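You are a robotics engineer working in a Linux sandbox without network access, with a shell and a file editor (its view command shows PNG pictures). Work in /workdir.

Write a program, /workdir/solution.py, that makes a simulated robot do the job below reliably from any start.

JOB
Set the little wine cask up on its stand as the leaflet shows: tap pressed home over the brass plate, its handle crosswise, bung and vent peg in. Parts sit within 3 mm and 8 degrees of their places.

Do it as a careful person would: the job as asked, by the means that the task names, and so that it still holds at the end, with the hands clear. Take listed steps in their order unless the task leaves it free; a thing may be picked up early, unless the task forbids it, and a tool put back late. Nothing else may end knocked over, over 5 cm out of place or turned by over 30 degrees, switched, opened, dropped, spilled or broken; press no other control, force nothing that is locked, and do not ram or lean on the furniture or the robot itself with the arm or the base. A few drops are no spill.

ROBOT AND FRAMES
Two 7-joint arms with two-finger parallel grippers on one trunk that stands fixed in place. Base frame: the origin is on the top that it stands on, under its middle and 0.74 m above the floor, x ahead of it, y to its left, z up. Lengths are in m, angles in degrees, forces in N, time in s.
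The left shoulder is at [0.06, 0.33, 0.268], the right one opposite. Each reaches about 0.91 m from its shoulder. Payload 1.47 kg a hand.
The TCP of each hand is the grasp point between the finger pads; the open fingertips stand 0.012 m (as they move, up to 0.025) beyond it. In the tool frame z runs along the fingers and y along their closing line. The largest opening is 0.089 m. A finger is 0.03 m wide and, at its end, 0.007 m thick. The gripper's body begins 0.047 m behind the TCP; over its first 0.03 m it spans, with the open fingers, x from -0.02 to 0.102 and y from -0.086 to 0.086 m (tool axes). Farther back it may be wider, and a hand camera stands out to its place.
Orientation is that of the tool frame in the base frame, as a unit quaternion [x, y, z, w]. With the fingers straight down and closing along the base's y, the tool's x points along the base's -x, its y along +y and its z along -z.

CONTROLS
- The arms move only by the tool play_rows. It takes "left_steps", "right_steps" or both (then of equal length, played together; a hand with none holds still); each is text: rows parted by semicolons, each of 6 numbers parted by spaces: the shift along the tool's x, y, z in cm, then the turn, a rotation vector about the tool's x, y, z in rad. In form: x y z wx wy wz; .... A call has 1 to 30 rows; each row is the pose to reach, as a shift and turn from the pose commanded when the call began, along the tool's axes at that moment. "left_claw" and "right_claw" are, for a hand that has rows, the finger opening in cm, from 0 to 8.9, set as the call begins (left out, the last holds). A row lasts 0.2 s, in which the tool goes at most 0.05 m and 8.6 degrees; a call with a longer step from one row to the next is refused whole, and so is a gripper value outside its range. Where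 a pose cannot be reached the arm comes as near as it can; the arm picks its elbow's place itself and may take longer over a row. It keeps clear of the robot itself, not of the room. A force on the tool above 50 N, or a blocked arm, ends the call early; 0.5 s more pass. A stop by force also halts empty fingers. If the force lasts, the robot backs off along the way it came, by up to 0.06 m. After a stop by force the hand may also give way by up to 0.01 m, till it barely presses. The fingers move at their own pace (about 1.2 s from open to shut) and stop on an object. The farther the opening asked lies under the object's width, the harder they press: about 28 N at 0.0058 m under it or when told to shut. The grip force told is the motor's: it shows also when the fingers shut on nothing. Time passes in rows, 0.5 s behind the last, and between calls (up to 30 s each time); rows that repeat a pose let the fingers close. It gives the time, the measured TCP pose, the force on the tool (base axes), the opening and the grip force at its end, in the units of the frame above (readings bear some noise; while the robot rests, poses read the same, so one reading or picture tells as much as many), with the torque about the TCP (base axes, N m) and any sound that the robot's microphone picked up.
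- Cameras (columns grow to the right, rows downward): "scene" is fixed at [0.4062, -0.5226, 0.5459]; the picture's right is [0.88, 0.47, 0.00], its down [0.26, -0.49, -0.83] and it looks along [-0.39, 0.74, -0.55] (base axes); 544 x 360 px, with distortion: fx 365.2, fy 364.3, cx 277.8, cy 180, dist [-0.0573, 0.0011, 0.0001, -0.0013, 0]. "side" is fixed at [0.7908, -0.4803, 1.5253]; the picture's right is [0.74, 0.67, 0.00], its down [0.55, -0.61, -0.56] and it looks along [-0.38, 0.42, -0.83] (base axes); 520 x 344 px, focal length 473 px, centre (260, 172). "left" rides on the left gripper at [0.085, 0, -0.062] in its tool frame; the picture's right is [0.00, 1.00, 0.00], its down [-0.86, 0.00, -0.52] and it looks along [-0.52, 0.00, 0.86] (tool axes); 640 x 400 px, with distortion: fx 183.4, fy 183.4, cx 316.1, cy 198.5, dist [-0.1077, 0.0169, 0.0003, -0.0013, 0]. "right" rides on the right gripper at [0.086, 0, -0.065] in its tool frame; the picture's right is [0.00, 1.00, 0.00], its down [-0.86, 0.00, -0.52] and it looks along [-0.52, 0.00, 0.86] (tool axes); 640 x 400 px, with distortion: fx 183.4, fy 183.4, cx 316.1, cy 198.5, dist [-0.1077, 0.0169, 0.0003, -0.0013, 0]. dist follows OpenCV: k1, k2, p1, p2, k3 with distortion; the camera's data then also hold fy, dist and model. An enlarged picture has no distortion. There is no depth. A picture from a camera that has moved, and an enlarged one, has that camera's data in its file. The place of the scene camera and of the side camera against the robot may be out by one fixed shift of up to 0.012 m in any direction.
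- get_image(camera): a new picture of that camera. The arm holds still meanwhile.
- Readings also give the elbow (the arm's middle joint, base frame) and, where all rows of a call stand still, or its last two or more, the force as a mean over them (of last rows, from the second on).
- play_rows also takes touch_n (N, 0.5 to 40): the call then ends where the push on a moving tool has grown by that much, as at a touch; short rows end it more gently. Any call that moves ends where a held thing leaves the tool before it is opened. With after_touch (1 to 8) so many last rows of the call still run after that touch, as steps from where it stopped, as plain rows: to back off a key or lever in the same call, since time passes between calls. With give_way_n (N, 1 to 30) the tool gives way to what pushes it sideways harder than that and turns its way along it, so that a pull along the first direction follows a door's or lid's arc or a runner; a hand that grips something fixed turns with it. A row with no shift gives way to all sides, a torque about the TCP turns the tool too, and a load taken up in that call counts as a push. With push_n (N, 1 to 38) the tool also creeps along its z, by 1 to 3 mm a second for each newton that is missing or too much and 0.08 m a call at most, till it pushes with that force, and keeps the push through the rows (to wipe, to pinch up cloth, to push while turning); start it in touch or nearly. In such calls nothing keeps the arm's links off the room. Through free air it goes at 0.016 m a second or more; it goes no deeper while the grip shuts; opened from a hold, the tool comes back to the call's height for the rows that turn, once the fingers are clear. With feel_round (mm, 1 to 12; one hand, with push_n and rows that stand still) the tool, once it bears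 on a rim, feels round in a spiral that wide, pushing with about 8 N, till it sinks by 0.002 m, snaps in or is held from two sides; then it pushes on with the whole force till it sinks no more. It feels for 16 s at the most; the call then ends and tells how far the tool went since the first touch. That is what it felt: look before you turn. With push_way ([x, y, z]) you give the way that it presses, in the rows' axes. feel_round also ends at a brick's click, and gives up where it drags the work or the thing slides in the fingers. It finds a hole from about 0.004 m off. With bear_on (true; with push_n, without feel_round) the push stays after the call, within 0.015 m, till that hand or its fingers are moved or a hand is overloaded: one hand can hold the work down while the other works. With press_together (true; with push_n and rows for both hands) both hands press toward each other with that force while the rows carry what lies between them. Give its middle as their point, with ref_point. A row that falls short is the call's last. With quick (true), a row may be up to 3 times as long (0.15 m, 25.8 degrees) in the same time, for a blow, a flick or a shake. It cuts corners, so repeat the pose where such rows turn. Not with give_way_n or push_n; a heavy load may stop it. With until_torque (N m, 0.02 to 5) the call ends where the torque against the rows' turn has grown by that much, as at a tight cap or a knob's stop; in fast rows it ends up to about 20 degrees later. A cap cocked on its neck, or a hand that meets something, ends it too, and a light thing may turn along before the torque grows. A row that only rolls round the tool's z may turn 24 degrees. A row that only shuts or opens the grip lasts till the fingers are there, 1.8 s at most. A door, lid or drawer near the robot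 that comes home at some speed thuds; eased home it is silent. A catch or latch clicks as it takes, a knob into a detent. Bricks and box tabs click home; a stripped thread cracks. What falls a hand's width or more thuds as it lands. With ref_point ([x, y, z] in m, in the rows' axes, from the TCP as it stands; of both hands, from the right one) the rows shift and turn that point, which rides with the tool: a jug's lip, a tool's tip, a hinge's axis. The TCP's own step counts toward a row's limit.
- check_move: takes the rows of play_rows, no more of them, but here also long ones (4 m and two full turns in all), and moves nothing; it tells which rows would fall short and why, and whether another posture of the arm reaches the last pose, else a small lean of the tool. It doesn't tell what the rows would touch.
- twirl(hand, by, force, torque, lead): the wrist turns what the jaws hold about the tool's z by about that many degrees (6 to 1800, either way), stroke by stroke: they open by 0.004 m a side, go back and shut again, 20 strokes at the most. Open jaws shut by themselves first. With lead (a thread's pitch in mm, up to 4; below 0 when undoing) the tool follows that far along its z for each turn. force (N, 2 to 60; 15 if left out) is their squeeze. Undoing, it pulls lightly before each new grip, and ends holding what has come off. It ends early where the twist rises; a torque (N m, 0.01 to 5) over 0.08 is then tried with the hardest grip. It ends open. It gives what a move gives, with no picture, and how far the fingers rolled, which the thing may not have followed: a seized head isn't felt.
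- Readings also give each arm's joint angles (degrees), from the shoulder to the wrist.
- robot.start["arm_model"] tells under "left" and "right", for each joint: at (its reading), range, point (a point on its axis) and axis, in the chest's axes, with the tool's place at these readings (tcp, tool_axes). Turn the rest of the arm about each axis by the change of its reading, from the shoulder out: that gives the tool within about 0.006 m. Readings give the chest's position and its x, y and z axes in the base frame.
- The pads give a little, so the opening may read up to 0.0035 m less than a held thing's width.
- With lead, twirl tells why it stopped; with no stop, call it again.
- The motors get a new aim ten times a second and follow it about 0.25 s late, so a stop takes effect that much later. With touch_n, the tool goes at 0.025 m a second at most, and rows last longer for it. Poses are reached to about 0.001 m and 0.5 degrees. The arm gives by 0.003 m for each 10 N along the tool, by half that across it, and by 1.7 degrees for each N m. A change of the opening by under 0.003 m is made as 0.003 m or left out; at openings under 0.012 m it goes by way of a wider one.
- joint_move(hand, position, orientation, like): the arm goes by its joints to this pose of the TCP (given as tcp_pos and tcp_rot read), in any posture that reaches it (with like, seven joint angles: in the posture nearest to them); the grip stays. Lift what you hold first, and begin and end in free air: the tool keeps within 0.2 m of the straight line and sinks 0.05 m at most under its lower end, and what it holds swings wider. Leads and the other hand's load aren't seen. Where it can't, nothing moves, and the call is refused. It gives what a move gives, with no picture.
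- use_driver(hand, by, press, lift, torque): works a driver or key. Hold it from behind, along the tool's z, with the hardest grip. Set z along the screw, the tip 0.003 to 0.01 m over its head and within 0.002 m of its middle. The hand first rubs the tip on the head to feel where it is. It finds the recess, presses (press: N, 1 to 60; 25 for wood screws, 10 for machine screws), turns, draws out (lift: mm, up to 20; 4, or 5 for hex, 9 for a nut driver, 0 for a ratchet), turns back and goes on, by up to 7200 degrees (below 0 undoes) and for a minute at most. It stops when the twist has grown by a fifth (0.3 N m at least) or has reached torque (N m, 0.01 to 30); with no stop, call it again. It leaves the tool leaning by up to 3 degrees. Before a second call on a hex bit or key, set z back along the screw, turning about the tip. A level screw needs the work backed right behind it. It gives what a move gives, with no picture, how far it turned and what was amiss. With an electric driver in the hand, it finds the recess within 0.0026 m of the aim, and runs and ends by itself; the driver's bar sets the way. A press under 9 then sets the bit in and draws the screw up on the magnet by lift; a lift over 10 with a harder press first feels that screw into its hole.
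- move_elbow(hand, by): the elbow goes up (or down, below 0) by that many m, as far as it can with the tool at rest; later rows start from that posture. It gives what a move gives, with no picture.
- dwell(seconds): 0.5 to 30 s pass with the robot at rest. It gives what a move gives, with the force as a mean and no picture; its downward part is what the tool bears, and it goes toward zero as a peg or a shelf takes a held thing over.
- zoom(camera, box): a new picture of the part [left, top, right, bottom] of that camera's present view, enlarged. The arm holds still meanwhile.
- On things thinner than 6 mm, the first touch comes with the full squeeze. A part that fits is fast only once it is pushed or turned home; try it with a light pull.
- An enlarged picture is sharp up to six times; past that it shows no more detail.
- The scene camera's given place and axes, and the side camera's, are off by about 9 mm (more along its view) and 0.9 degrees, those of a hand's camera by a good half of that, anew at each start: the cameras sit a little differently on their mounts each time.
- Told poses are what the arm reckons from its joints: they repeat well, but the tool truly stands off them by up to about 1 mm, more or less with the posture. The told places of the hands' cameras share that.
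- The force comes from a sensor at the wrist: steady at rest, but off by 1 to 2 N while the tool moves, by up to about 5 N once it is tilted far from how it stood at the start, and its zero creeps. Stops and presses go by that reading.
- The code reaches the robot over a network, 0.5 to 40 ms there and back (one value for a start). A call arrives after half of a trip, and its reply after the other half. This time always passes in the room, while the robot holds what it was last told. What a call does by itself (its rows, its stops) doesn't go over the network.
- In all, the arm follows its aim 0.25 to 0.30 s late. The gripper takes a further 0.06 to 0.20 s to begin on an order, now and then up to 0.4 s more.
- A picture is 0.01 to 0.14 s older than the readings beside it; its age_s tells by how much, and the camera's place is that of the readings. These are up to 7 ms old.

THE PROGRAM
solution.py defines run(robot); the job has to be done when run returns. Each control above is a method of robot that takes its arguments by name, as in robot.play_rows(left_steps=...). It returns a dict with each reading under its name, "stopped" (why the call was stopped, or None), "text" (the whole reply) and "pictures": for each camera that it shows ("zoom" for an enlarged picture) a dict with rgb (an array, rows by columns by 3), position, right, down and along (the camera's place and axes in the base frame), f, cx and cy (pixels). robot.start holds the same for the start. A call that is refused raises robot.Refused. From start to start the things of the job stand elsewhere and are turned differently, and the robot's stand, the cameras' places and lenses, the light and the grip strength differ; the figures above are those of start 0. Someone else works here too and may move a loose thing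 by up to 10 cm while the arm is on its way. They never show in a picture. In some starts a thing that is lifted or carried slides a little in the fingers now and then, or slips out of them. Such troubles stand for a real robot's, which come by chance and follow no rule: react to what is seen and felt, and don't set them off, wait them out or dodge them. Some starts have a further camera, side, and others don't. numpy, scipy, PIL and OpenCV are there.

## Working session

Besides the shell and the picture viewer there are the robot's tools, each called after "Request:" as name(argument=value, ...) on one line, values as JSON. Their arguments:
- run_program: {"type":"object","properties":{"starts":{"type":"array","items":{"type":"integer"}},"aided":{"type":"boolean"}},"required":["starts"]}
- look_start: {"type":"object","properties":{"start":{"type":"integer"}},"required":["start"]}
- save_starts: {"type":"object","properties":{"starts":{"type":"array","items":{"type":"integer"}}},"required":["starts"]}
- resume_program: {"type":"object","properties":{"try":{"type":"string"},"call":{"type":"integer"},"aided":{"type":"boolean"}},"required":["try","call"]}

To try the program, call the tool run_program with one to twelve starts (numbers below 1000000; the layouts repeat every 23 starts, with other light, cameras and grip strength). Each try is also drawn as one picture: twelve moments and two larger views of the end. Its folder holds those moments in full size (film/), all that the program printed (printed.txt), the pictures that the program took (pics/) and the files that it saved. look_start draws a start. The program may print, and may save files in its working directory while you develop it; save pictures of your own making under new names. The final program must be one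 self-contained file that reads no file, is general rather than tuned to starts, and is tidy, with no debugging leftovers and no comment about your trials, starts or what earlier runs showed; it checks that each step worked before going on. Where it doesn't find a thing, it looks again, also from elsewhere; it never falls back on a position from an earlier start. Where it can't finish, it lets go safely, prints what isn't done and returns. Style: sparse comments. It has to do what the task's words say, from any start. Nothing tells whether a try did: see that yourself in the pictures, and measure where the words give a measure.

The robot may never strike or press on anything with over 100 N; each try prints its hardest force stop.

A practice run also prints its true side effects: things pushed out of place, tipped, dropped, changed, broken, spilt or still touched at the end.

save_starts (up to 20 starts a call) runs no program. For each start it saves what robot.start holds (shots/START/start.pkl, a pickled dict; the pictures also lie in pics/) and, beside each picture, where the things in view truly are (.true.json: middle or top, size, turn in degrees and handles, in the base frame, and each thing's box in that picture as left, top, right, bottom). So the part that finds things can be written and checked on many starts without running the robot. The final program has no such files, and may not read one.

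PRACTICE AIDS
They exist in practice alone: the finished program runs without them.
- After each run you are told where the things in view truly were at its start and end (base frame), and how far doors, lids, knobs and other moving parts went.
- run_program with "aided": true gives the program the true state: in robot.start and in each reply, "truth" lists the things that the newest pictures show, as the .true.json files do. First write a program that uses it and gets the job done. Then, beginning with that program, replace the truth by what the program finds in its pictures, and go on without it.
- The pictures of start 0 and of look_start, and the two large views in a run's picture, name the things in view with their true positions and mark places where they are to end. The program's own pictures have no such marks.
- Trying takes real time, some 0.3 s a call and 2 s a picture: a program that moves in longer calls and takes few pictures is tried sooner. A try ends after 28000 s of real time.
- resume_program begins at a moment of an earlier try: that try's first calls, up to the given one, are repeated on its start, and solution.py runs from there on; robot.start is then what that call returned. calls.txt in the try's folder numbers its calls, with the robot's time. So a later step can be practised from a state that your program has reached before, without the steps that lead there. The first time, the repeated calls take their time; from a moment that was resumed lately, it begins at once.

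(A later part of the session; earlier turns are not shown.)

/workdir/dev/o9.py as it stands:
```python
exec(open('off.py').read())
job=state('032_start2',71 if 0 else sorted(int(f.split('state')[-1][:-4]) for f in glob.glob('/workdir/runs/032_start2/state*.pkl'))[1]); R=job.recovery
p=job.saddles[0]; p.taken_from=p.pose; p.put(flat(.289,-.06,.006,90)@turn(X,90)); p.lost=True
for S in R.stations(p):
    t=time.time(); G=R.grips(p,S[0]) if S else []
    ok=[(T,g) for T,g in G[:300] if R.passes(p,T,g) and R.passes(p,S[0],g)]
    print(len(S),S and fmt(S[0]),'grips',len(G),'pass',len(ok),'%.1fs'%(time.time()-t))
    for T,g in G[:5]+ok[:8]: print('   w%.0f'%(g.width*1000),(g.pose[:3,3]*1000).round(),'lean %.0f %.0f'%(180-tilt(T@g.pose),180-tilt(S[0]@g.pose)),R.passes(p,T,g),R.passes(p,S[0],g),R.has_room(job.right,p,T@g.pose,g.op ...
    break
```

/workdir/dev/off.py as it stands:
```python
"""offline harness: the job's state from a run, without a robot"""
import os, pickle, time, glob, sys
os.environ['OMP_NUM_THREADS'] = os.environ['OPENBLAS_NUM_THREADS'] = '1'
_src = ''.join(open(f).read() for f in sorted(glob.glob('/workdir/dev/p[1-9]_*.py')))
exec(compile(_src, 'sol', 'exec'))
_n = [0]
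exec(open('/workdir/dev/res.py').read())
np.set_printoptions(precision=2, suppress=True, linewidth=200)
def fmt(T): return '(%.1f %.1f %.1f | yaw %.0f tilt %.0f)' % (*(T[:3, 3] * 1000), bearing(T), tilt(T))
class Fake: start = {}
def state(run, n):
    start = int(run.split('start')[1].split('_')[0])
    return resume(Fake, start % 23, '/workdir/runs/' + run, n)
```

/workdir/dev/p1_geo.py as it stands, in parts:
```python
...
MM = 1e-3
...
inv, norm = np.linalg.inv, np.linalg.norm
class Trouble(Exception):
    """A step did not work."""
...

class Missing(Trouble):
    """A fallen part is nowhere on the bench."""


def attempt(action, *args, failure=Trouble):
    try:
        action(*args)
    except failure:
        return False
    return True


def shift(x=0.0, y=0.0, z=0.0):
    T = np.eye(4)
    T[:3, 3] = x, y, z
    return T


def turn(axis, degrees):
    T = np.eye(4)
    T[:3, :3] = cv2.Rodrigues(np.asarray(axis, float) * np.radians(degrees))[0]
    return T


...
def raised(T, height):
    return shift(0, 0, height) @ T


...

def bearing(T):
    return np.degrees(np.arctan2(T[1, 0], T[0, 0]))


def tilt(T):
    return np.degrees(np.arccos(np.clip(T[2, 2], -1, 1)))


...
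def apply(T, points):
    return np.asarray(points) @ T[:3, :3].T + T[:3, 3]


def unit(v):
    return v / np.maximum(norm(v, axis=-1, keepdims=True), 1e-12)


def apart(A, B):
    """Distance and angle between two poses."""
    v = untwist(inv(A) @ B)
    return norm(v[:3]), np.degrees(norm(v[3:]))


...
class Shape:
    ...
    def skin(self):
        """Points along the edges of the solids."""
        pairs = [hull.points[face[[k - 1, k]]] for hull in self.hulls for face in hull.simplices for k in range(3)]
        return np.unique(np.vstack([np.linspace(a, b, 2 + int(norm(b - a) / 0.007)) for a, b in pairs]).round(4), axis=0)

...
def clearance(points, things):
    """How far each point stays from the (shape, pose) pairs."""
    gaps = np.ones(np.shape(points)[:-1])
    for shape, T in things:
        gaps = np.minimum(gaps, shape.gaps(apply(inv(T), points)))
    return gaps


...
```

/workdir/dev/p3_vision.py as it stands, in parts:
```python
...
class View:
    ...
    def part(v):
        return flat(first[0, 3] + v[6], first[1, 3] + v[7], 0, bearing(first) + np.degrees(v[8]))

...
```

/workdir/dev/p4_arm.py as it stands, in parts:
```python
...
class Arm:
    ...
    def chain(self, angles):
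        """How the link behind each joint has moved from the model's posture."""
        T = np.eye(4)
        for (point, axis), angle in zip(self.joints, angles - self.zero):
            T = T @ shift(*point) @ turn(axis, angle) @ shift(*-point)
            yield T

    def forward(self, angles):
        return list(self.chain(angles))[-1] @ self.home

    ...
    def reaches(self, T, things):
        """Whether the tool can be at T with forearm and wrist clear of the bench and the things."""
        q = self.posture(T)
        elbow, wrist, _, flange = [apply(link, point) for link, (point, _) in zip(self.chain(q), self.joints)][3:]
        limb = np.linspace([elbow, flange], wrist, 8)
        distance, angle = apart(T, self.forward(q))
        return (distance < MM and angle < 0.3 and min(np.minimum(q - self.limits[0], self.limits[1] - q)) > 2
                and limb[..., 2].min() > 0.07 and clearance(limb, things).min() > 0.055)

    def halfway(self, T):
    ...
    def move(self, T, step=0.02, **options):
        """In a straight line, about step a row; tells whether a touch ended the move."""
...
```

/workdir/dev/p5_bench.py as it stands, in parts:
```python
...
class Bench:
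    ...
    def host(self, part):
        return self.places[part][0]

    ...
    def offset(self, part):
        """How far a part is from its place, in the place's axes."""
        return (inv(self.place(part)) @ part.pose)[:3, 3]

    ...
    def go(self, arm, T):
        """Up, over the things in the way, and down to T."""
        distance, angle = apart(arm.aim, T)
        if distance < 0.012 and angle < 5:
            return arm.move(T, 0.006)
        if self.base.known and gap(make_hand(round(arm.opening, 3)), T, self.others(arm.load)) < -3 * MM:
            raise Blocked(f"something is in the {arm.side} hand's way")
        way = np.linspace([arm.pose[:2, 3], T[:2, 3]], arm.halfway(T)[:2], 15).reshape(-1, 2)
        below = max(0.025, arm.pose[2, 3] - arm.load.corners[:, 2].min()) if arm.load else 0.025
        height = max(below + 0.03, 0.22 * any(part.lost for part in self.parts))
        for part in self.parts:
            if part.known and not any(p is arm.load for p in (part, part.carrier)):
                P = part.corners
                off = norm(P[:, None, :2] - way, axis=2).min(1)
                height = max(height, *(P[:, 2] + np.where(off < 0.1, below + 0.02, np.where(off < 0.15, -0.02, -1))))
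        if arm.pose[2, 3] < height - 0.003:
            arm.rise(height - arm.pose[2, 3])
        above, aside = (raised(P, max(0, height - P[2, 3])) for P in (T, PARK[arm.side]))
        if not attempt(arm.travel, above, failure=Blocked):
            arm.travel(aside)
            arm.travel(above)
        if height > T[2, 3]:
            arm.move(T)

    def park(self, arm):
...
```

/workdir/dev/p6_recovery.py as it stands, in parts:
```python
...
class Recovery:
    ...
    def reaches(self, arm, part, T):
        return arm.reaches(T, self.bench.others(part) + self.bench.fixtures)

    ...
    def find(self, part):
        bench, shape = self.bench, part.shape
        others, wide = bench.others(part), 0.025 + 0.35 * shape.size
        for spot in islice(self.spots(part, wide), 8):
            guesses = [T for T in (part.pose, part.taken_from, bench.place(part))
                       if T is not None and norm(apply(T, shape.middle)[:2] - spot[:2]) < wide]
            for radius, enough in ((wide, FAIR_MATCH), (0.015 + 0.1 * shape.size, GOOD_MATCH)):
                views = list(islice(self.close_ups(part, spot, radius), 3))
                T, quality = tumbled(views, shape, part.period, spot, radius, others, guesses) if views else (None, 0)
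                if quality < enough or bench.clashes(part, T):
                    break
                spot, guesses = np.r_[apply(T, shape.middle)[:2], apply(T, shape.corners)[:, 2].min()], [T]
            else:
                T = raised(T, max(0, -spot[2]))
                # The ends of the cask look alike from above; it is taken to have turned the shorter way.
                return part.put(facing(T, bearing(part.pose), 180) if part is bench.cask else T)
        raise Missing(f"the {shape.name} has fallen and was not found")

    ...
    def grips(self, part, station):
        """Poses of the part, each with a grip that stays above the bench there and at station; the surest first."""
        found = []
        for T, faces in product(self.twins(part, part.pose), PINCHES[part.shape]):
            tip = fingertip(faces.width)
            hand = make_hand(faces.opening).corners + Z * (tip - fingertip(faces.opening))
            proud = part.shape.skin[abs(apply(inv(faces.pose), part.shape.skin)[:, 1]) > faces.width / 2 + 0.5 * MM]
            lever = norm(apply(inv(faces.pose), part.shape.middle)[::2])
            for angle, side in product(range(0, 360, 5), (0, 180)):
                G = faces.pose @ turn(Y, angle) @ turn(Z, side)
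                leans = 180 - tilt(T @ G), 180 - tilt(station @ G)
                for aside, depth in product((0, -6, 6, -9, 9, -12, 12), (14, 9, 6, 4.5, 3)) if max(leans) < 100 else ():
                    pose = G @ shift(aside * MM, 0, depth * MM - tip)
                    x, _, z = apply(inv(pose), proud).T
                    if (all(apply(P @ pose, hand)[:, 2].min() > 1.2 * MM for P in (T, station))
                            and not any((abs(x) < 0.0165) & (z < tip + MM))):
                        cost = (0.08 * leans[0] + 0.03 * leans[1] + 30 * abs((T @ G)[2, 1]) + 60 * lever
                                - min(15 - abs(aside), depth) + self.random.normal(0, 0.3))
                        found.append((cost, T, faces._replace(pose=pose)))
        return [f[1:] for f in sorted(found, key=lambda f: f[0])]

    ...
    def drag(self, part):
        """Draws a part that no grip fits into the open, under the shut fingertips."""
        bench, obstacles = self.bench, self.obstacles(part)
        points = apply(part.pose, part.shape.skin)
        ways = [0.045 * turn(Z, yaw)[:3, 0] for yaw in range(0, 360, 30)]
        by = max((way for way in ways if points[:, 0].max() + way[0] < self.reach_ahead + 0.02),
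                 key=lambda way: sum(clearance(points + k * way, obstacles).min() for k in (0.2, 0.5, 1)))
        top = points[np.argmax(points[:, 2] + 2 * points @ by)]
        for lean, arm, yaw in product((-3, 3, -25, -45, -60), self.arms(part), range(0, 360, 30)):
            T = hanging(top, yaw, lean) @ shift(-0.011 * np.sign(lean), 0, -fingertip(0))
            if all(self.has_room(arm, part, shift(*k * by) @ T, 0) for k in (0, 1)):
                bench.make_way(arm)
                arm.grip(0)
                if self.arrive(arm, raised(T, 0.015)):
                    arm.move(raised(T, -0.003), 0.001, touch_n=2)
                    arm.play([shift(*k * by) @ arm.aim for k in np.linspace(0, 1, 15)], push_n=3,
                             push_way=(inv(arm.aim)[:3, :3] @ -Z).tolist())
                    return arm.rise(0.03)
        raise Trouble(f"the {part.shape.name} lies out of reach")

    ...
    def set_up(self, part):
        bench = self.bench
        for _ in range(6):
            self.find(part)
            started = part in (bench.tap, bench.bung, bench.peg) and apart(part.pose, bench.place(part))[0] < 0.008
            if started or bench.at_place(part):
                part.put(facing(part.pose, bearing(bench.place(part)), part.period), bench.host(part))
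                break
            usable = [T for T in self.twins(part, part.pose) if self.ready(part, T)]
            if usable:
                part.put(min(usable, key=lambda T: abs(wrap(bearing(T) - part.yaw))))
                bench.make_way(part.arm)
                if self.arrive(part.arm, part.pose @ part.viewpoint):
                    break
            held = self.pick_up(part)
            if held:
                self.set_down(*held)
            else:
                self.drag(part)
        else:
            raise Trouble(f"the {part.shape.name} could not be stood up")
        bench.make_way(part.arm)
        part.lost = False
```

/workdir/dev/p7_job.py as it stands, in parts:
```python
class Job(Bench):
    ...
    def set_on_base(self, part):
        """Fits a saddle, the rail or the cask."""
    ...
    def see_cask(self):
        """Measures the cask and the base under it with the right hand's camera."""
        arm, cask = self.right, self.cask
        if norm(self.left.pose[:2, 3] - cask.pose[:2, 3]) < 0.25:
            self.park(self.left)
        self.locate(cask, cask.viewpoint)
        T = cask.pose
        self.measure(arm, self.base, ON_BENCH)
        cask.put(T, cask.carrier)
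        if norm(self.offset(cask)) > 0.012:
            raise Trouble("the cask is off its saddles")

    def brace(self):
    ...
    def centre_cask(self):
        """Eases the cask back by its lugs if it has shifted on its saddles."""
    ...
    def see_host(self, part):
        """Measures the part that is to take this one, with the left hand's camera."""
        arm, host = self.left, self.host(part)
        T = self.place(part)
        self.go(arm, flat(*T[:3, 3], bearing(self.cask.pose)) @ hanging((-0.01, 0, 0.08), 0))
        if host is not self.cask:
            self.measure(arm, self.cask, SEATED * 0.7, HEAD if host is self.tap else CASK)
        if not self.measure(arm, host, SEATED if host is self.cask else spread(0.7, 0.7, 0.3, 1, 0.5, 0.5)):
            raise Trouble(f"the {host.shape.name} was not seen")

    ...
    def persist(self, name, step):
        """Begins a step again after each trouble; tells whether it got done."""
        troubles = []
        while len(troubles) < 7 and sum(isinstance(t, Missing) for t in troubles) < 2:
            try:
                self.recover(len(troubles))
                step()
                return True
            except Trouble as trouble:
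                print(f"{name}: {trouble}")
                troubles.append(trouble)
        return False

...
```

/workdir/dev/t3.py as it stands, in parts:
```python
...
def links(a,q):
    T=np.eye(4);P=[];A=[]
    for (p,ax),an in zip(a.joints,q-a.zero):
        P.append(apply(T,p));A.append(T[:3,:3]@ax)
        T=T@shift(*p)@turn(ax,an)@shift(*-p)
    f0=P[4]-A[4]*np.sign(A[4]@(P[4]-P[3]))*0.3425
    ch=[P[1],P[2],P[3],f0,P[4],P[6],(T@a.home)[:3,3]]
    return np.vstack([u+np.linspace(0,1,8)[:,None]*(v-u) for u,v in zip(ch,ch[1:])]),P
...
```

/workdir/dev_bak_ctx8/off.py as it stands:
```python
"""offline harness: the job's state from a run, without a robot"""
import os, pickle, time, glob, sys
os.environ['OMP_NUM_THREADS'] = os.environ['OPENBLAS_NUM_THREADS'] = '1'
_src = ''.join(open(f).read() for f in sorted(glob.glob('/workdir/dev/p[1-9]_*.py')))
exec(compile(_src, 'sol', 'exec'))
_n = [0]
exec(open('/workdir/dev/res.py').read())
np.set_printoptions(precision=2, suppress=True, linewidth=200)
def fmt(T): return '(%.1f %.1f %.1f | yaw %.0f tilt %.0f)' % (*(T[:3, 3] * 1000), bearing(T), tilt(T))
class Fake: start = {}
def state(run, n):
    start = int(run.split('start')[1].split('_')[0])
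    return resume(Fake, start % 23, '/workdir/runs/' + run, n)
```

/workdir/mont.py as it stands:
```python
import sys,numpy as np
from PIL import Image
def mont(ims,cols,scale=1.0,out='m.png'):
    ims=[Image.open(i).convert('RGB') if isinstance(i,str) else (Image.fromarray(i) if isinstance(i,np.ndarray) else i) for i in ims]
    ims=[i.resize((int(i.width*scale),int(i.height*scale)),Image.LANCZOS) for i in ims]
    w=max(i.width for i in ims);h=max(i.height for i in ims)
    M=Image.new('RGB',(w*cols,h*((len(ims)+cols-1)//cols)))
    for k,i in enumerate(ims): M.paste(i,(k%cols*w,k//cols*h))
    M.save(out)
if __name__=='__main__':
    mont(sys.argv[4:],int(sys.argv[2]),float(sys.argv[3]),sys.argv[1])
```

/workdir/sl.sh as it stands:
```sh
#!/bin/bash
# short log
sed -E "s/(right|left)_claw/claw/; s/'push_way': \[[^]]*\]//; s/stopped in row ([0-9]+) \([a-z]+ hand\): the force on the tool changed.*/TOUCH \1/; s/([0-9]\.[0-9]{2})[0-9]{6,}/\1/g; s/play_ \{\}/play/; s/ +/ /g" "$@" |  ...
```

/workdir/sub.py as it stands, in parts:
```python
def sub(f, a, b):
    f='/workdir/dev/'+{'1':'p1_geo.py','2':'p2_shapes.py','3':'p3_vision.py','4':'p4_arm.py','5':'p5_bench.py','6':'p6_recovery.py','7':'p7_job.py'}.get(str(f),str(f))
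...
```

```bash
cd /workdir; awk '/#28[3-9] /{f=1} f' runs/032_start6/log.txt | ./sl.sh | cut -c1-200 | grep -E "plan|joint|see|MISS|EXC|DROP|tumbled|RESULT|>>|!!" | sed -E 's/ F \[[^]]*\] M \[[^]]*\]//' | head -120
```

```text
DROPPED handle above (226.0 421.7 68.5 | yaw 84.78 tilt 4.91) #283
!! feed staged drop
!! set_handle staged drop
>> set_up handle #283
>> find handle #283
 #286 t=449.1 l joint {} (195.8 421.4 219.9 | yaw -0.11 tilt 179.89) op 60.1/0N [ 32. -46. -36. 149. 154. -73. -166.]
 #290 t=454.3 l joint {} (226.4 391.5 220.2 | yaw 90.00 tilt 180.00) op 60.1/0N [ 41. -40. -36. 146. 156. -70. -69.]
 #294 t=460.8 l joint {} (225.5 451.7 220.1 | yaw -90.08 tilt 179.89) op 60.1/0N [ 26. -34. -41. 141. 157. -67. 89.]
 tumbled handle views [288, 292, 296] spot [225.85 421.78 18.46] r 38 -> (220.4 415.6 28.4 | yaw 78.75 tilt 31.68) x-axis [0.17 0.88 0.45] m 0.86 19.2s
 #298 t=488.4 l joint {} (189.5 415.1 220.2 | yaw 0.11 tilt 180.00) op 60.1/0N [ 34. -48. -35. 150. 154. -74. -163.]
 #302 t=493.7 l joint {} (220.1 384.5 219.8 | yaw 90.16 tilt 179.74) op 60.1/0N [ 42. -42. -35. 148. 156. -70. -67.]
 #306 t=500.2 l joint {} (219.5 444.7 219.8 | yaw -90.16 tilt 179.89) op 60.1/0N [ 26. -36. -40. 143. 156. -68. 91.]
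 tumbled handle views [300, 304, 308] spot [219.64 414.84 12.91] r 19 -> (220.4 415.6 28.2 | yaw 78.63 tilt 31.45) x-axis [0.18 0.88 0.45] m 0.87 16.1s
>> pick_up handle #308
 plan left part (220.4 415.6 28.2 | yaw 78.63 tilt 31.45) tool (211.7 409.8 50.9 | yaw 68.78 tilt 163.11) w 30 station (215.5 174.9 103.7 | yaw 93.97 tilt 0.99) tool (215.6 178.7 128.4 | yaw 94.60 til
 #311 t=526.7 l joint {} (215.3 178.3 223.7 | yaw 94.46 tilt 144.61) op 38.0/0N [ 81. -59. -40. 153. 164. -49. -30.]
 see v313 tap (214.9 175.6 83.8 | yaw 93.93 tilt 1.10) m 0.90 moved [0.78 0.36 0.04 | 0.10 0.03 -0.04] fit184
 #315 t=531.0 l joint {} (211.7 410.0 224.2 | yaw 68.73 tilt 163.15) op 38.0/0N [ 28. -55. -40. 149. 158. -67. -105.]
 see v317 handle (220.2 415.6 27.8 | yaw 78.75 tilt 31.27) m 0.77 moved [-0.21 0.26 -0.27 | 0.34 0.00 0.12] fit185
>> set_down #321
 #323 t=543.8 l joint {} (215.0 178.8 237.2 | yaw 94.66 tilt 144.95) op 30.0/28N [ 82. -59. -39. 151. 165. -52. -29.]
 see v325 held handle (214.2 175.4 133.6 | yaw 93.77 tilt 12.27) m 0.68 moved [0.19 0.29 -0.07 | 0.42 -12.48 0.03] fit186
 see v327 held handle (215.8 174.0 119.7 | yaw 93.87 tilt 1.07) m 0.64 moved [-1.80 -0.26 -0.45 | -0.04 -0.46 -0.06] fit193
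>> find handle #339
 #341 t=564.4 l joint {} (259.4 395.3 236.9 | yaw 89.92 tilt 151.85) op 37.6/0N [ 51. -53. -61. 136. 162. -70. -83.]
 #342 t=565.5 l joint {} (280.2 498.0 243.3 | yaw 90.18 tilt 162.93) op 37.6/0N [ 55. -40. -74. 120. 158. -75. -98.]
 #343 t=566.8 l joint {} (299.9 600.4 249.7 | yaw 89.92 tilt 179.74) op 37.6/0N [ 67. -31. -91. 106. 148. -76. -105.]
 #345 t=570.8 r joint {} (258.8 11.7 239.8 | yaw 0.64 tilt 175.87) op 60.1/0N [ 29. -15. 30. 128. 4. 67. 56.]
 #346 t=572.1 r joint {} (184.3 176.3 229.5 | yaw 0.00 tilt 179.68) op 60.1/0N [ 45. 12. 34. 104. -7. 66. 81.]
 #348 t=575.5 r joint {} (215.2 146.3 229.6 | yaw 89.84 tilt 179.89) op 60.1/0N [ 34. 8. 40. 110. -5. 64. -14.]
 #350 t=579.9 r joint {} (215.8 206.6 228.8 | yaw -89.84 tilt 179.89) op 60.1/0N [ 56. 18. 21. 95. -7. 68. 168.]
 tumbled handle views [347, 349, 351] spot [215.38 176.6 94.27] r 38 -> (217.2 165.6 92.0 | yaw -67.30 tilt 2.68) x-axis [ 0.39 -0.92 0.04] m 0.71 18.3s
 #352 t=600.8 r joint {} (187.7 165.5 223.9 | yaw -0.11 tilt 179.84) op 60.1/0N [ 46. 9. 31. 108. -5. 64. 79.]
 #356 t=604.9 r joint {} (216.6 135.7 224.4 | yaw 90.00 tilt 179.84) op 60.1/0N [ 37. 5. 35. 112. -3. 63. -16.]
 #360 t=610.8 r joint {} (217.6 195.5 223.7 | yaw -89.84 tilt 179.89) op 60.1/0N [ 52. 16. 24. 98. -7. 67. 168.]
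 tumbled handle views [354, 358, 362] spot [217.17 165.67 75.82] r 19 -> (217.0 165.3 91.8 | yaw -66.94 tilt 3.56) x-axis [ 0.39 -0.92 0.05] m 0.81 15.1s
>> pick_up handle #362
 plan left part (217.0 165.3 91.8 | yaw 113.06 tilt 3.56) tool (210.5 182.7 114.3 | yaw 113.81 tilt 156.98) w 30 station (222.2 259.5 7.0 | yaw 150.00 tilt 90.00) tool (244.8 265.6 24.3 | yaw -165.00 
 #364 t=644.5 r joint {} (273.6 22.2 237.1 | yaw -43.79 tilt 177.64) op 60.1/0N [ 31. -12. 27. 127. 4. 65. 100.]
 #365 t=646.6 r joint {} (329.9 -149.6 250.0 | yaw 0.00 tilt 180.00) op 60.1/0N [ 18. -30. 13. 141. 7. 69. 27.]
 #366 t=648.4 l joint {} (285.8 516.3 241.8 | yaw 120.27 tilt 162.29) op 37.6/0N [ 73. -41. -87. 111. 153. -86. -64.]
 #367 t=649.9 l joint {} (272.1 432.8 235.1 | yaw 145.51 tilt 144.84) op 37.6/0N [ 84. -46. -90. 116. 162. -90. -25.]
 #368 t=652.4 l joint {} (243.7 264.3 219.0 | yaw -165.37 tilt 110.18) op 37.6/0N [ 130. -61. -107. 118. 175. -95. 59.]
 #371 t=657.5 l joint {} (210.6 182.5 224.2 | yaw 113.66 tilt 156.91) op 37.6/0N [ 79. -49. -26. 151. 162. -53. -1.]
 see v373 handle (217.2 165.1 91.9 | yaw 113.13 tilt 3.72) m 0.80 moved [-0.36 -0.16 0.09 | 0.29 -0.02 0.06] fit226
>> set_down #377
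 EXC #378 left joint_move (210.0 182.8 237.5 | yaw 113.86 tilt 156.94) the left arm refused: it found no way there; nothing moved | None snap
 #379 t=668.7 l joint {} (259.9 393.6 244.0 | yaw 99.54 tilt 164.01) op 30.0/28N [ 45. -45. -48. 138. 161. -69. -70.]
 #380 t=670.3 l joint {} (300.0 600.4 250.7 | yaw 89.92 tilt 179.74) op 30.0/28N [ 66. -31. -90. 107. 148. -75. -105.]
 #381 t=672.0 l joint {} (286.1 515.9 247.6 | yaw 120.56 tilt 162.17) op 30.0/28N [ 72. -41. -86. 111. 153. -86. -64.]
 #382 t=673.5 l joint {} (272.3 432.8 244.1 | yaw 146.16 tilt 144.56) op 30.0/28N [ 83. -43. -91. 115. 164. -90. -28.]
 EXC #382 left joint_move (272.3 432.8 244.1 | yaw 146.16 tilt 144.56) the left arm refused: it found no way there; nothing moved | None snap
!! set_down the left arm refused: it found no way there; nothing moved
!! set_up the left arm refused: it found no way there; nothing moved
RESULT fail handle calls 283-382 the left arm refused: it found no way there; nothing moved
>> put_back #382
 #383 t=675.6 l joint {} (209.9 182.6 237.0 | yaw 113.69 tilt 156.69) op 30.0/28N [ 80. -50. -25. 150. 163. -55. -1.]
>> set_up handle #387
>> find handle #387
 #389 t=687.4 l joint {} (260.2 393.9 236.9 | yaw 99.49 tilt 164.17) op 38.0/0N [ 45. -45. -49. 138. 160. -68. -70.]
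 #390 t=689.0 l joint {} (299.9 600.0 249.6 | yaw 89.84 tilt 179.74) op 38.0/0N [ 67. -31. -91. 107. 148. -76. -105.]
 #391 t=691.1 r joint {} (258.5 7.4 237.9 | yaw 0.18 tilt 175.99) op 60.1/0N [ 29. -16. 29. 129. 4. 66. 56.]
 #392 t=692.4 r joint {} (186.4 165.1 225.8 | yaw 0.34 tilt 179.74) op 60.1/0N [ 42. 10. 35. 107. -6. 65. 80.]
 #394 t=695.8 r joint {} (216.8 135.3 226.0 | yaw 90.00 tilt 179.84) op 60.1/0N [ 33. 6. 40. 112. -4. 64. -16.]
 #396 t=700.3 r joint {} (216.4 195.1 225.3 | yaw -90.00 tilt 179.84) op 60.1/0N [ 53. 16. 23. 98. -7. 67. 168.]
 tumbled handle views [393, 395, 397] spot [216.5 165.1 90.11] r 38 -> (216.7 166.2 91.9 | yaw 114.17 tilt 3.71) x-axis [-0.41 0.91 -0.01] m 0.65 19.4s
 #398 t=722.2 r joint {} (186.2 165.8 224.2 | yaw 0.23 tilt 179.89) op 60.1/0N [ 44. 10. 33. 108. -6. 64. 80.]
 #402 t=726.4 r joint {} (216.4 136.3 224.0 | yaw 89.92 tilt 179.68) op 60.1/0N [ 35. 5. 38. 113. -4. 63. -16.]
 #406 t=732.3 r joint {} (216.3 196.1 224.5 | yaw -90.08 tilt 179.84) op 60.1/0N [ 52. 17. 25. 98. -8. 67. 169.]
 tumbled handle views [400, 404, 408] spot [216.56 166.16 75.68] r 19 -> (216.2 165.2 91.6 | yaw 112.83 tilt 4.04) x-axis [-0.39 0.92 -0.06] m 0.77 14.3s
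>> pick_up handle #408
 plan left part (216.2 165.2 91.6 | yaw 112.83 tilt 4.04) tool (209.7 182.8 114.0 | yaw 113.63 tilt 156.48) w 30 station (222.2 259.5 7.0 | yaw 150.00 tilt 90.00) tool (244.8 265.6 24.3 | yaw -165.00 
 #410 t=765.9 r joint {} (273.1 22.7 237.2 | yaw -44.03 tilt 177.14) op 60.1/0N [ 28. -12. 30. 126. 4. 66. 100.]
 #411 t=768.1 r joint {} (329.3 -149.9 250.0 | yaw 0.00 tilt 179.74) op 60.1/0N [ 18. -30. 13. 141. 7. 69. 27.]
 #412 t=769.8 l joint {} (285.9 515.9 242.7 | yaw 120.57 tilt 162.28) op 38.0/0N [ 72. -41. -86. 111. 153. -86. -64.]
 #413 t=771.3 l joint {} (272.5 432.0 234.7 | yaw 145.48 tilt 144.85) op 38.0/0N [ 84. -46. -90. 116. 162. -90. -25.]
 #414 t=773.8 l joint {} (243.5 264.3 218.5 | yaw -164.85 tilt 110.04) op 38.0/0N [ 130. -61. -107. 118. 175. -95. 59.]
 #417 t=778.9 l joint {} (209.7 183.0 224.0 | yaw 113.53 tilt 156.45) op 38.0/0N [ 80. -50. -26. 152. 162. -53. -1.]
 see v419 handle (216.7 164.8 91.9 | yaw 112.83 tilt 4.14) m 0.80 moved [-0.55 -0.26 0.29 | 0.10 0.05 -0.01] fit259
>> set_down #423
 EXC #424 left joint_move (210.2 182.5 237.0 | yaw 113.72 tilt 156.39) the left arm refused: it found no way there; nothing moved | None snap
 #425 t=790.1 l joint {} (260.1 393.5 243.1 | yaw 99.39 tilt 163.91) op 30.0/28N [ 45. -45. -49. 138. 161. -69. -70.]
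 #426 t=791.6 l joint {} (300.5 600.5 249.8 | yaw 89.92 tilt 179.84) op 30.0/27N [ 67. -31. -90. 107. 148. -76. -105.]
 #427 t=793.3 l joint {} (286.2 516.9 246.5 | yaw 120.41 tilt 162.41) op 30.0/27N [ 73. -41. -86. 111. 153. -86. -64.]
 #428 t=794.8 l joint {} (272.4 432.5 243.7 | yaw 146.27 tilt 144.55) op 30.0/28N [ 83. -43. -92. 115. 165. -90. -28.]
 EXC #428 left joint_move (272.4 432.5 243.7 | yaw 146.27 tilt 144.55) the left arm refused: it found no way there; nothing moved | None snap
!! set_down the left arm refused: it found no way there; nothing moved
!! set_up the left arm refused: it found no way there; nothing moved
RESULT fail handle calls 387-428 the left arm refused: it found no way there; nothing moved
>> put_back #428
 #429 t=797.0 l joint {} (209.1 182.1 236.4 | yaw 113.38 tilt 156.60) op 30.0/28N [ 80. -50. -26. 150. 163. -55. -1.]
>> set_up handle #433
>> find handle #433
 #435 t=809.0 l joint {} (260.4 393.1 237.0 | yaw 98.98 tilt 163.86) op 38.0/0N [ 45. -45. -50. 138. 160. -68. -71.]
 #436 t=810.5 l joint {} (299.9 600.7 249.6 | yaw 90.00 tilt 179.84) op 38.0/0N [ 67. -31. -91. 106. 148. -76. -105.]
 #437 t=812.7 r joint {} (258.4 6.5 237.6 | yaw 0.52 tilt 175.99) op 60.1/0N [ 30. -16. 29. 130. 4. 66. 55.]
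 #438 t=813.9 r joint {} (186.4 164.8 225.1 | yaw 0.12 tilt 179.51) op 60.1/0N [ 42. 10. 36. 108. -7. 65. 80.]
 #440 t=817.4 r joint {} (216.5 134.3 225.0 | yaw 90.08 tilt 179.66) op 60.1/0N [ 33. 5. 40. 113. -4. 63. -16.]
 #442 t=821.8 r joint {} (216.3 194.9 224.7 | yaw -90.16 tilt 179.74) op 60.1/0N [ 53. 16. 23. 98. -7. 67. 168.]
 tumbled handle views [439, 441, 443] spot [216.43 164.88 89.99] r 38 -> (215.5 165.6 92.1 | yaw 112.55 tilt 1.60) x-axis [-0.38 0.92 -0.02] m 0.74 20.1s
 #444 t=844.5 r joint {} (185.7 165.7 224.5 | yaw -0.11 tilt 179.84) op 60.1/0N [ 44. 10. 34. 108. -6. 64. 80.]
 #448 t=848.6 r joint {} (215.9 135.8 223.9 | yaw 89.92 tilt 179.89) op 60.1/0N [ 35. 5. 38. 113. -4. 63. -16.]
 #452 t=854.5 r joint {} (215.9 195.8 224.5 | yaw -90.00 tilt 179.89) op 60.1/0N [ 51. 17. 26. 98. -8. 67. 169.]
 tumbled handle views [446, 450, 454] spot [215.53 165.65 76.04] r 19 -> (215.2 165.2 91.4 | yaw 112.81 tilt 3.04) x-axis [-0.39 0.92 -0.04] m 0.81 14.5s
>> pick_up handle #454
 plan left part (215.2 165.2 91.4 | yaw 112.81 tilt 3.04) tool (208.9 182.3 114.1 | yaw 113.60 tilt 157.74) w 30 station (222.2 259.5 7.0 | yaw 150.00 tilt 90.00) tool (244.8 265.6 24.3 | yaw -165.00 
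 #456 t=888.2 r joint {} (273.1 22.5 236.8 | yaw -44.04 tilt 177.43) op 60.1/0N [ 27. -12. 30. 126. 4. 65. 100.]
 #457 t=890.3 r joint {} (330.1 -150.6 249.9 | yaw -0.11 tilt 179.84) op 60.1/0N [ 18. -30. 13. 141. 7. 69. 27.]
 #458 t=892.0 l joint {} (285.6 516.1 242.2 | yaw 120.81 tilt 162.39) op 38.0/0N [ 72. -41. -87. 112. 153. -85. -64.]
 #459 t=893.6 l joint {} (271.7 432.6 234.7 | yaw 145.58 tilt 144.93) op 38.0/0N [ 84. -46. -90. 116. 162. -90. -25.]
 #460 t=896.1 l joint {} (243.9 264.6 218.8 | yaw -164.67 tilt 110.14) op 38.0/0N [ 131. -60. -107. 117. 175. -95. 59.]
 #463 t=901.2 l joint {} (208.5 182.2 223.5 | yaw 113.48 tilt 157.99) op 38.0/0N [ 80. -48. -26. 151. 162. -53. -1.]
 see v465 handle (215.9 164.7 91.9 | yaw 112.76 tilt 3.10) m 0.84 moved [-0.77 -0.44 0.52 | 0.06 0.02 -0.05] fit292
>> set_down #469
 EXC #470 left joint_move (209.7 182.5 237.4 | yaw 113.82 tilt 157.63) the left arm refused: it found no way there; nothing moved | None snap
 #471 t=912.4 l joint {} (260.4 393.7 243.8 | yaw 99.68 tilt 164.68) op 30.0/29N [ 45. -45. -48. 138. 160. -69. -69.]
 #472 t=914.0 l joint {} (300.4 600.5 250.0 | yaw 89.84 tilt 179.89) op 30.0/28N [ 67. -31. -90. 107. 148. -76. -105.]
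 #473 t=915.7 l joint {} (286.4 516.4 247.0 | yaw 120.21 tilt 162.39) op 30.0/28N [ 73. -41. -86. 111. 153. -86. -64.]
 #474 t=917.2 l joint {} (271.7 432.5 243.7 | yaw 146.00 tilt 144.39) op 30.0/28N [ 83. -43. -92. 115. 164. -90. -28.]
 EXC #474 left joint_move (271.7 432.5 243.7 | yaw 146.00 tilt 144.39) the left arm refused: it found no way there; nothing moved | None snap
```

```bash
cd /workdir; awk '/#31[0-9] /{f=1} /#342 /{f=0} f' runs/032_start6/log.txt | ./sl.sh | cut -c1-190 | head -50;  python3 mont.py m.png 2 1.0 runs/032_start6/v313.jpg runs/032_start6/v325.jpg runs/032_start6/v327.jpg runs/032_start6/v347.jpg
```

```text
 #310 t=523.6 l play (219.7 445.0 223.5 | yaw -89.68 tilt 179.74) F [-0.1 -0.2 -0.1] M [ 0.03 -0.01 -0.01] op 38.0/0N 
 #311 t=526.7 l joint {} (215.3 178.3 223.7 | yaw 94.46 tilt 144.61) F [-0.2 -0.4 -0.2] M [ 0.03 -0.01 0.01] op 38.0/0N [ 81. -59. -40. 153. 164. -49. -30.]
 #312 t=527.7 l play (215.7 178.2 193.5 | yaw 94.62 tilt 144.59) F [-0.4 -0.3 0. ] M [ 0.03 -0.05 0.03] op 38.0/0N 
 see v313 tap (214.9 175.6 83.8 | yaw 93.93 tilt 1.10) m 0.90 moved [0.78 0.36 0.04 | 0.10 0.03 -0.04] fit184
 #314 t=528.7 l play (215.4 179.1 223.4 | yaw 94.71 tilt 144.61) F [-0.3 -0.8 -0.1] M [ 0.09 -0.03 0.02] op 38.0/0N 
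 #315 t=531.0 l joint {} (211.7 410.0 224.2 | yaw 68.73 tilt 163.15) F [-0.1 -0.5 -0.1] M [ 0.06 -0.02 0.01] op 38.0/0N [ 28. -55. -40. 149. 158. -67. -105.]
 #316 t=533.0 l play (211.7 409.6 91.0 | yaw 68.57 tilt 163.18) F [ 0. -0.5 -0.4] M [ 0.06 -0.01 0.01] op 38.0/0N 
 see v317 handle (220.2 415.6 27.8 | yaw 78.75 tilt 31.27) m 0.77 moved [-0.21 0.26 -0.27 | 0.34 0.00 0.12] fit185
 #318 t=534.0 l play (211.7 409.7 70.6 | yaw 69.15 tilt 163.15) F [-0.3 -0.2 -0.1] M [ 0.02 -0.04 0.01] op 38.0/0N 
 #319 t=535.5 l play_ {'touch_n': 5} (211.5 409.6 50.9 | yaw 69.15 tilt 163.15) F [-0.5 -0.2 0.3] M [ 0.04 -0.06 0.02] op 38.0/0N 
 #320 t=536.9 l play_ {'claw': 0} (211.6 409.6 51.0 | yaw 69.15 tilt 163.15) F [ 0. -0.7 0.7] M [ 0.03 -0.1 0.01] op 30.0/28N 
 #321 t=539.2 l play_ {'touch_n': 15} (211.4 409.8 74.9 | yaw 69.15 tilt 163.28) F [-0.2 -0.6 -0.4] M [ 0.06 -0.03 0.01] op 30.0/28N 
>> set_down #321
 #322 t=541.6 l play (211.2 409.4 238.7 | yaw 69.15 tilt 163.15) F [-0.3 -0.2 -0.7] M [ 0. -0.05 0. ] op 30.0/28N 
 #323 t=543.8 l joint {} (215.0 178.8 237.2 | yaw 94.66 tilt 144.95) F [-0.3 -0.2 -0.3] M [ 0.02 -0.03 0.02] op 30.0/28N [ 82. -59. -39. 151. 165. -52. -29.]
 #324 t=545.2 l play (214.7 179.1 158.8 | yaw 94.73 tilt 144.85) F [-0.1 -0.3 -0.1] M [ 0.03 -0.01 0.01] op 30.0/28N 
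 see v325 held handle (214.2 175.4 133.6 | yaw 93.77 tilt 12.27) m 0.68 moved [0.19 0.29 -0.07 | 0.42 -12.48 0.03] fit186
 #326 t=547.0 l play_ {'touch_n': 4} (215.4 184.8 144.0 | yaw 94.71 tilt 132.26) F [-0.3 -0.3 -0.2] M [ 0.03 -0.03 0.03] op 30.0/28N 
 see v327 held handle (215.8 174.0 119.7 | yaw 93.87 tilt 1.07) m 0.64 moved [-1.80 -0.26 -0.45 | -0.04 -0.46 -0.06] fit193
 #328 t=548.3 l play (214.9 186.9 139.1 | yaw 94.42 tilt 131.92) F [-0.3 -0.8 -0.6] M [ 0.04 -0.03 0.04] op 30.0/28N 
 #329 t=549.4 l play (215.0 187.0 136.8 | yaw 94.46 tilt 132.00) F [-0.2 -0.6 -0.4] M [ 0.04 -0.02 0.02] op 30.0/28N 
 #330 t=550.5 l play (214.6 186.8 135.8 | yaw 94.46 tilt 132.00) F [-0.2 -0.4 -0.4] M [ 0.02 -0.02 0.02] op 30.0/28N 
 #331 t=551.7 l play (214.8 186.9 133.5 | yaw 94.46 tilt 132.00) F [-0.5 -0.4 -0.2] M [ 0.04 -0.05 0.05] op 30.0/28N 
 #332 t=552.8 l play (214.8 187.3 132.4 | yaw 94.68 tilt 131.82) F [0.4 0.3 0.1] M [ 0.02 -0.02 0.01] op 30.0/28N 
 #333 t=554.0 l play (214.8 187.3 132.4 | yaw 94.85 tilt 131.72) F [-0.1 0.1 -0.1] M [ 0.03 -0.05 0.05] op 30.0/28N 
 #334 t=555.1 l play (214.8 187.2 132.3 | yaw 94.85 tilt 131.72) F [-0.3 0. -0.1] M [ 0.04 -0.05 0.05] op 30.0/28N 
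 #335 t=556.2 l play (214.9 188.5 131.5 | yaw 94.86 tilt 131.57) F [ 0.4 -1.1 0.2] M [-0.02 0. -0.01] op 30.0/28N 
 #336 t=557.4 l play (214.6 187.8 129.1 | yaw 94.90 tilt 131.65) F [ 0.1 -1.3 0.2] M [-0.04 -0.02 0.01] op 30.0/28N 
 #337 t=558.5 l play (214.9 187.7 128.4 | yaw 94.86 tilt 131.57) F [ 0.2 -1.2 0.1] M [-0.05 -0.03 0.02] op 30.0/28N 
 #338 t=559.6 l play_ {'claw': 3.8} (214.8 187.7 128.3 | yaw 94.86 tilt 131.57) F [-0.1 -0.2 -0.2] M [-0.01 -0.01 0.01] op 37.6/0N 
 #339 t=561.6 l play (214.7 188.3 177.7 | yaw 94.73 tilt 131.75) F [-0.3 -0.2 -0.3] M [-0.02 -0.03 0.02] op 37.6/0N 
>> find handle #339
 #340 t=562.7 l play (214.8 188.4 223.9 | yaw 94.68 tilt 131.64) F [ 0. 0. -0.2] M [-0.01 0. -0.01] op 37.6/0N 
 #341 t=564.4 l joint {} (259.4 395.3 236.9 | yaw 89.92 tilt 151.85) F [-0.4 -0.2 -0.1] M [ 0. -0.05 0.02] op 37.6/0N [ 51. -53. -61. 136. 162. -70. -83.]
```

View /workdir/m.png

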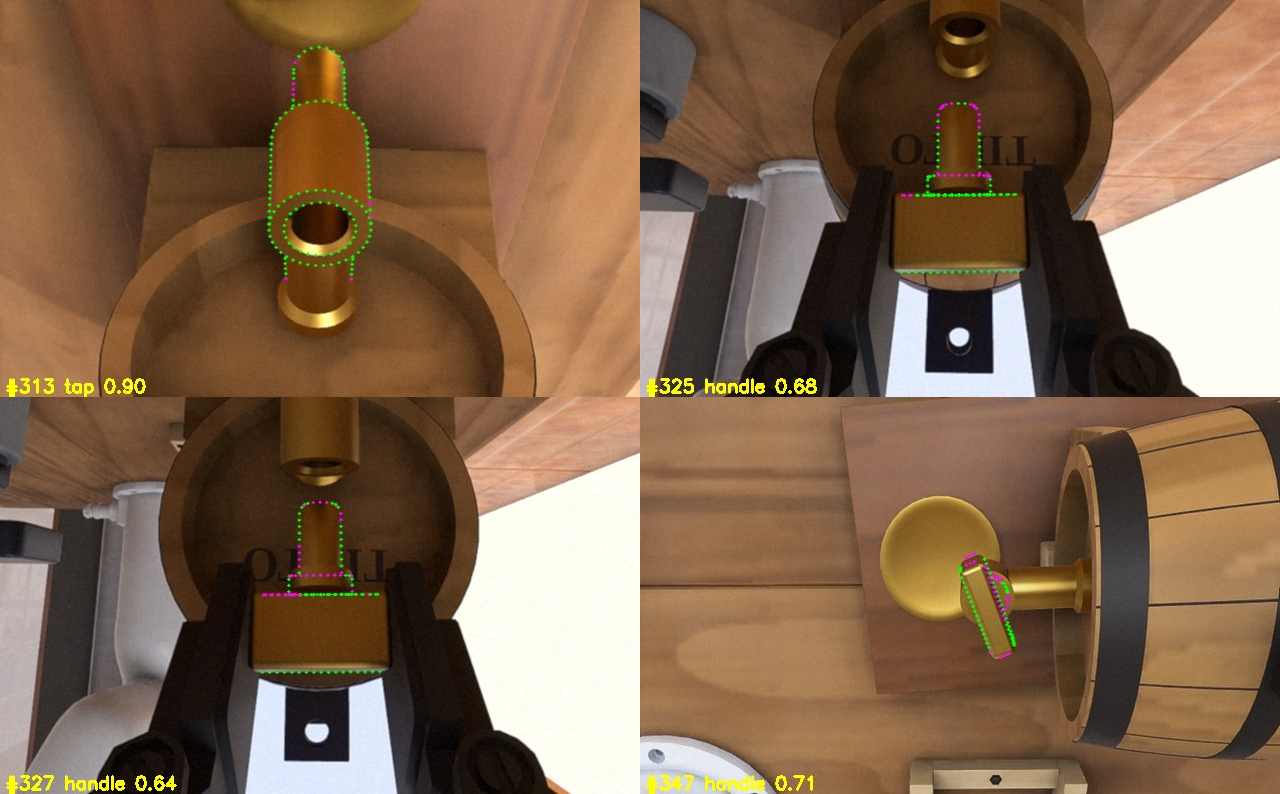

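```bash
cd /workdir; cp -r dev dev_bak_ctx9; cat sub.py; cat > /tmp/ed.py <<'E'
import sys; sys.path.insert(0,'/workdir')
from sub import *
# horn pinch
sub(6,'''            proud = part.shape.skin[abs(apply(inv(faces.pose), part.shape.skin)[:, 1]) > faces.width / 2 + 0.5 * MM]
''','''            reach = abs(apply(inv(faces.pose), part.shape.skin)[:, 1])
            proud = part.shape.skin[(reach > faces.width / 2 + 0.5 * MM) & (reach < faces.opening / 2 + 2 * MM)]
''')
# forearm
sub(4,'''        elbow, wrist, _, flange = [apply(link, point) for link, (point, _) in zip(self.chain(q), self.joints)][3:]
        limb = np.linspace([elbow, flange], wrist, 8)
        distance, angle = apart(T, self.forward(q))
        return (distance < MM and angle < 0.3 and min(np.minimum(q - self.limits[0], self.limits[1] - q)) > 2
                and limb[..., 2].min() > 0.07 and clearance(limb, things).min() > 0.055)
''','''        links, (wrist, along), flange = list(self.chain(q)), self.joints[4], self.joints[6][0]
        limb = np.linspace([apply(links[4], wrist + 0.34 * along), apply(links[6], flange)], apply(links[4], wrist), 8)
        distance, angle = apart(T, self.forward(q))
        return (distance < MM and angle < 0.3 and min(np.minimum(q - self.limits[0], self.limits[1] - q)) > 3
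                and limb[..., 2].min() > 0.07 and clearance(limb, things).min() > 0.085)
''')
sub(1,'''def bearing(T):''','''def straightened(T, share):
    """A tool pose with that share of its lean taken out."""
    pivot = shift(*T[:3, 3])
    return pivot @ turn(unit(np.cross(Z, T[:3, 2])), share * (180 - tilt(T))) @ inv(pivot) @ T


def bearing(T):''')
sub(5,'''        if not attempt(arm.travel, above, failure=Blocked):''','''        while tilt(above) < 160 and height > T[2, 3] and not arm.reaches(raised(above, 0.02), ()):
            above = straightened(above, 0.2)
        if not attempt(arm.travel, above, failure=Blocked):''')
sub(5,'''        if height > T[2, 3]:
            arm.move(T)
''','''        if apart(above, T)[1] > 1:
            arm.move(raised(T, min(0.03, height - T[2, 3])))
        if height > T[2, 3]:
            arm.move(T)
''')
sub(1,'''class Missing(Trouble):
    """A fallen part is nowhere on the bench."""''','''class Lost(Trouble):
    """A fallen part could not be brought back."""''')
sub(6,'raise Missing(','raise Lost(')
sub(6,'raise Trouble(f"the {part.shape.name} could not be stood up")','raise Lost(f"the {part.shape.name} could not be stood up")')
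sub(6,'raise Trouble(f"the {part.shape.name} lies out of reach")','raise Lost(f"the {part.shape.name} lies out of reach")')
sub(7,'isinstance(t, Missing)','isinstance(t, Lost)')
sub(6,'''        for _ in range(6):
            self.find(part)
''','''        for _ in range(6):
            if part in bench.holes:
                bench.centre_cask()
            self.find(part)
''')
sub(7,'''        """Measures the cask and the base under it with the right hand's camera."""''','''        """Measures the cask and the base under it with the right hand's camera; lays it anew if it is far off."""''')
sub(7,'''        if norm(self.offset(cask)) > 0.012:
            raise Trouble("the cask is off its saddles")
''','''        if norm(self.offset(cask)) > 0.008 or cask.carrier is not self.base:
            self.set_on_base(cask)
''')
sub(7,'''            raise Trouble(f"the {host.shape.name} was not seen")''','''            self.centre_cask()
            raise Trouble(f"the {host.shape.name} was not where it had been")''')
E
python3 /tmp/ed.py; cd dev; python3 o9.py
```

```text
def sub(f, a, b):
    f='/workdir/dev/'+{'1':'p1_geo.py','2':'p2_shapes.py','3':'p3_vision.py','4':'p4_arm.py','5':'p5_bench.py','6':'p6_recovery.py','7':'p7_job.py'}.get(str(f),str(f))
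    s=open(f).read(); assert s.count(a)==1, (f,s.count(a),a); open(f,'w').write(s.replace(a,b))
def between(f, a, b, new):
    f='/workdir/dev/'+{'1':'p1_geo.py','2':'p2_shapes.py','3':'p3_vision.py','4':'p4_arm.py','5':'p5_bench.py','6':'p6_recovery.py','7':'p7_job.py'}.get(str(f),str(f))
    s=open(f).read(); i=s.index(a); j=s.index(b,i) if b else len(s); open(f,'w').write(s[:i]+new+s[j:])
20 (324.5 240.0 0.0 | yaw 0 tilt 0) grips 24 pass 24 0.9s
   w39 [-26. -23.  48.] lean 45 45 True True False
   w39 [-26.  23.  48.] lean 45 45 True True False
   w39 [ 26. -23.  50.] lean 50 40 True True False
   w39 [-26. -23.  50.] lean 50 40 True True False
   w39 [ 26. -23.  48.] lean 45 45 True True False
   w39 [-26. -23.  48.] lean 45 45 True True False
   w39 [-26.  23.  48.] lean 45 45 True True False
   w39 [ 26. -23.  50.] lean 50 40 True True False
   w39 [-26. -23.  50.] lean 50 40 True True False
   w39 [ 26. -23.  48.] lean 45 45 True True False
   w39 [-26.  23.  50.] lean 50 40 True True False
   w39 [-26. -22.  52.] lean 55 35 True True False
   w39 [26. 22. 52.] lean 55 35 True True False
```

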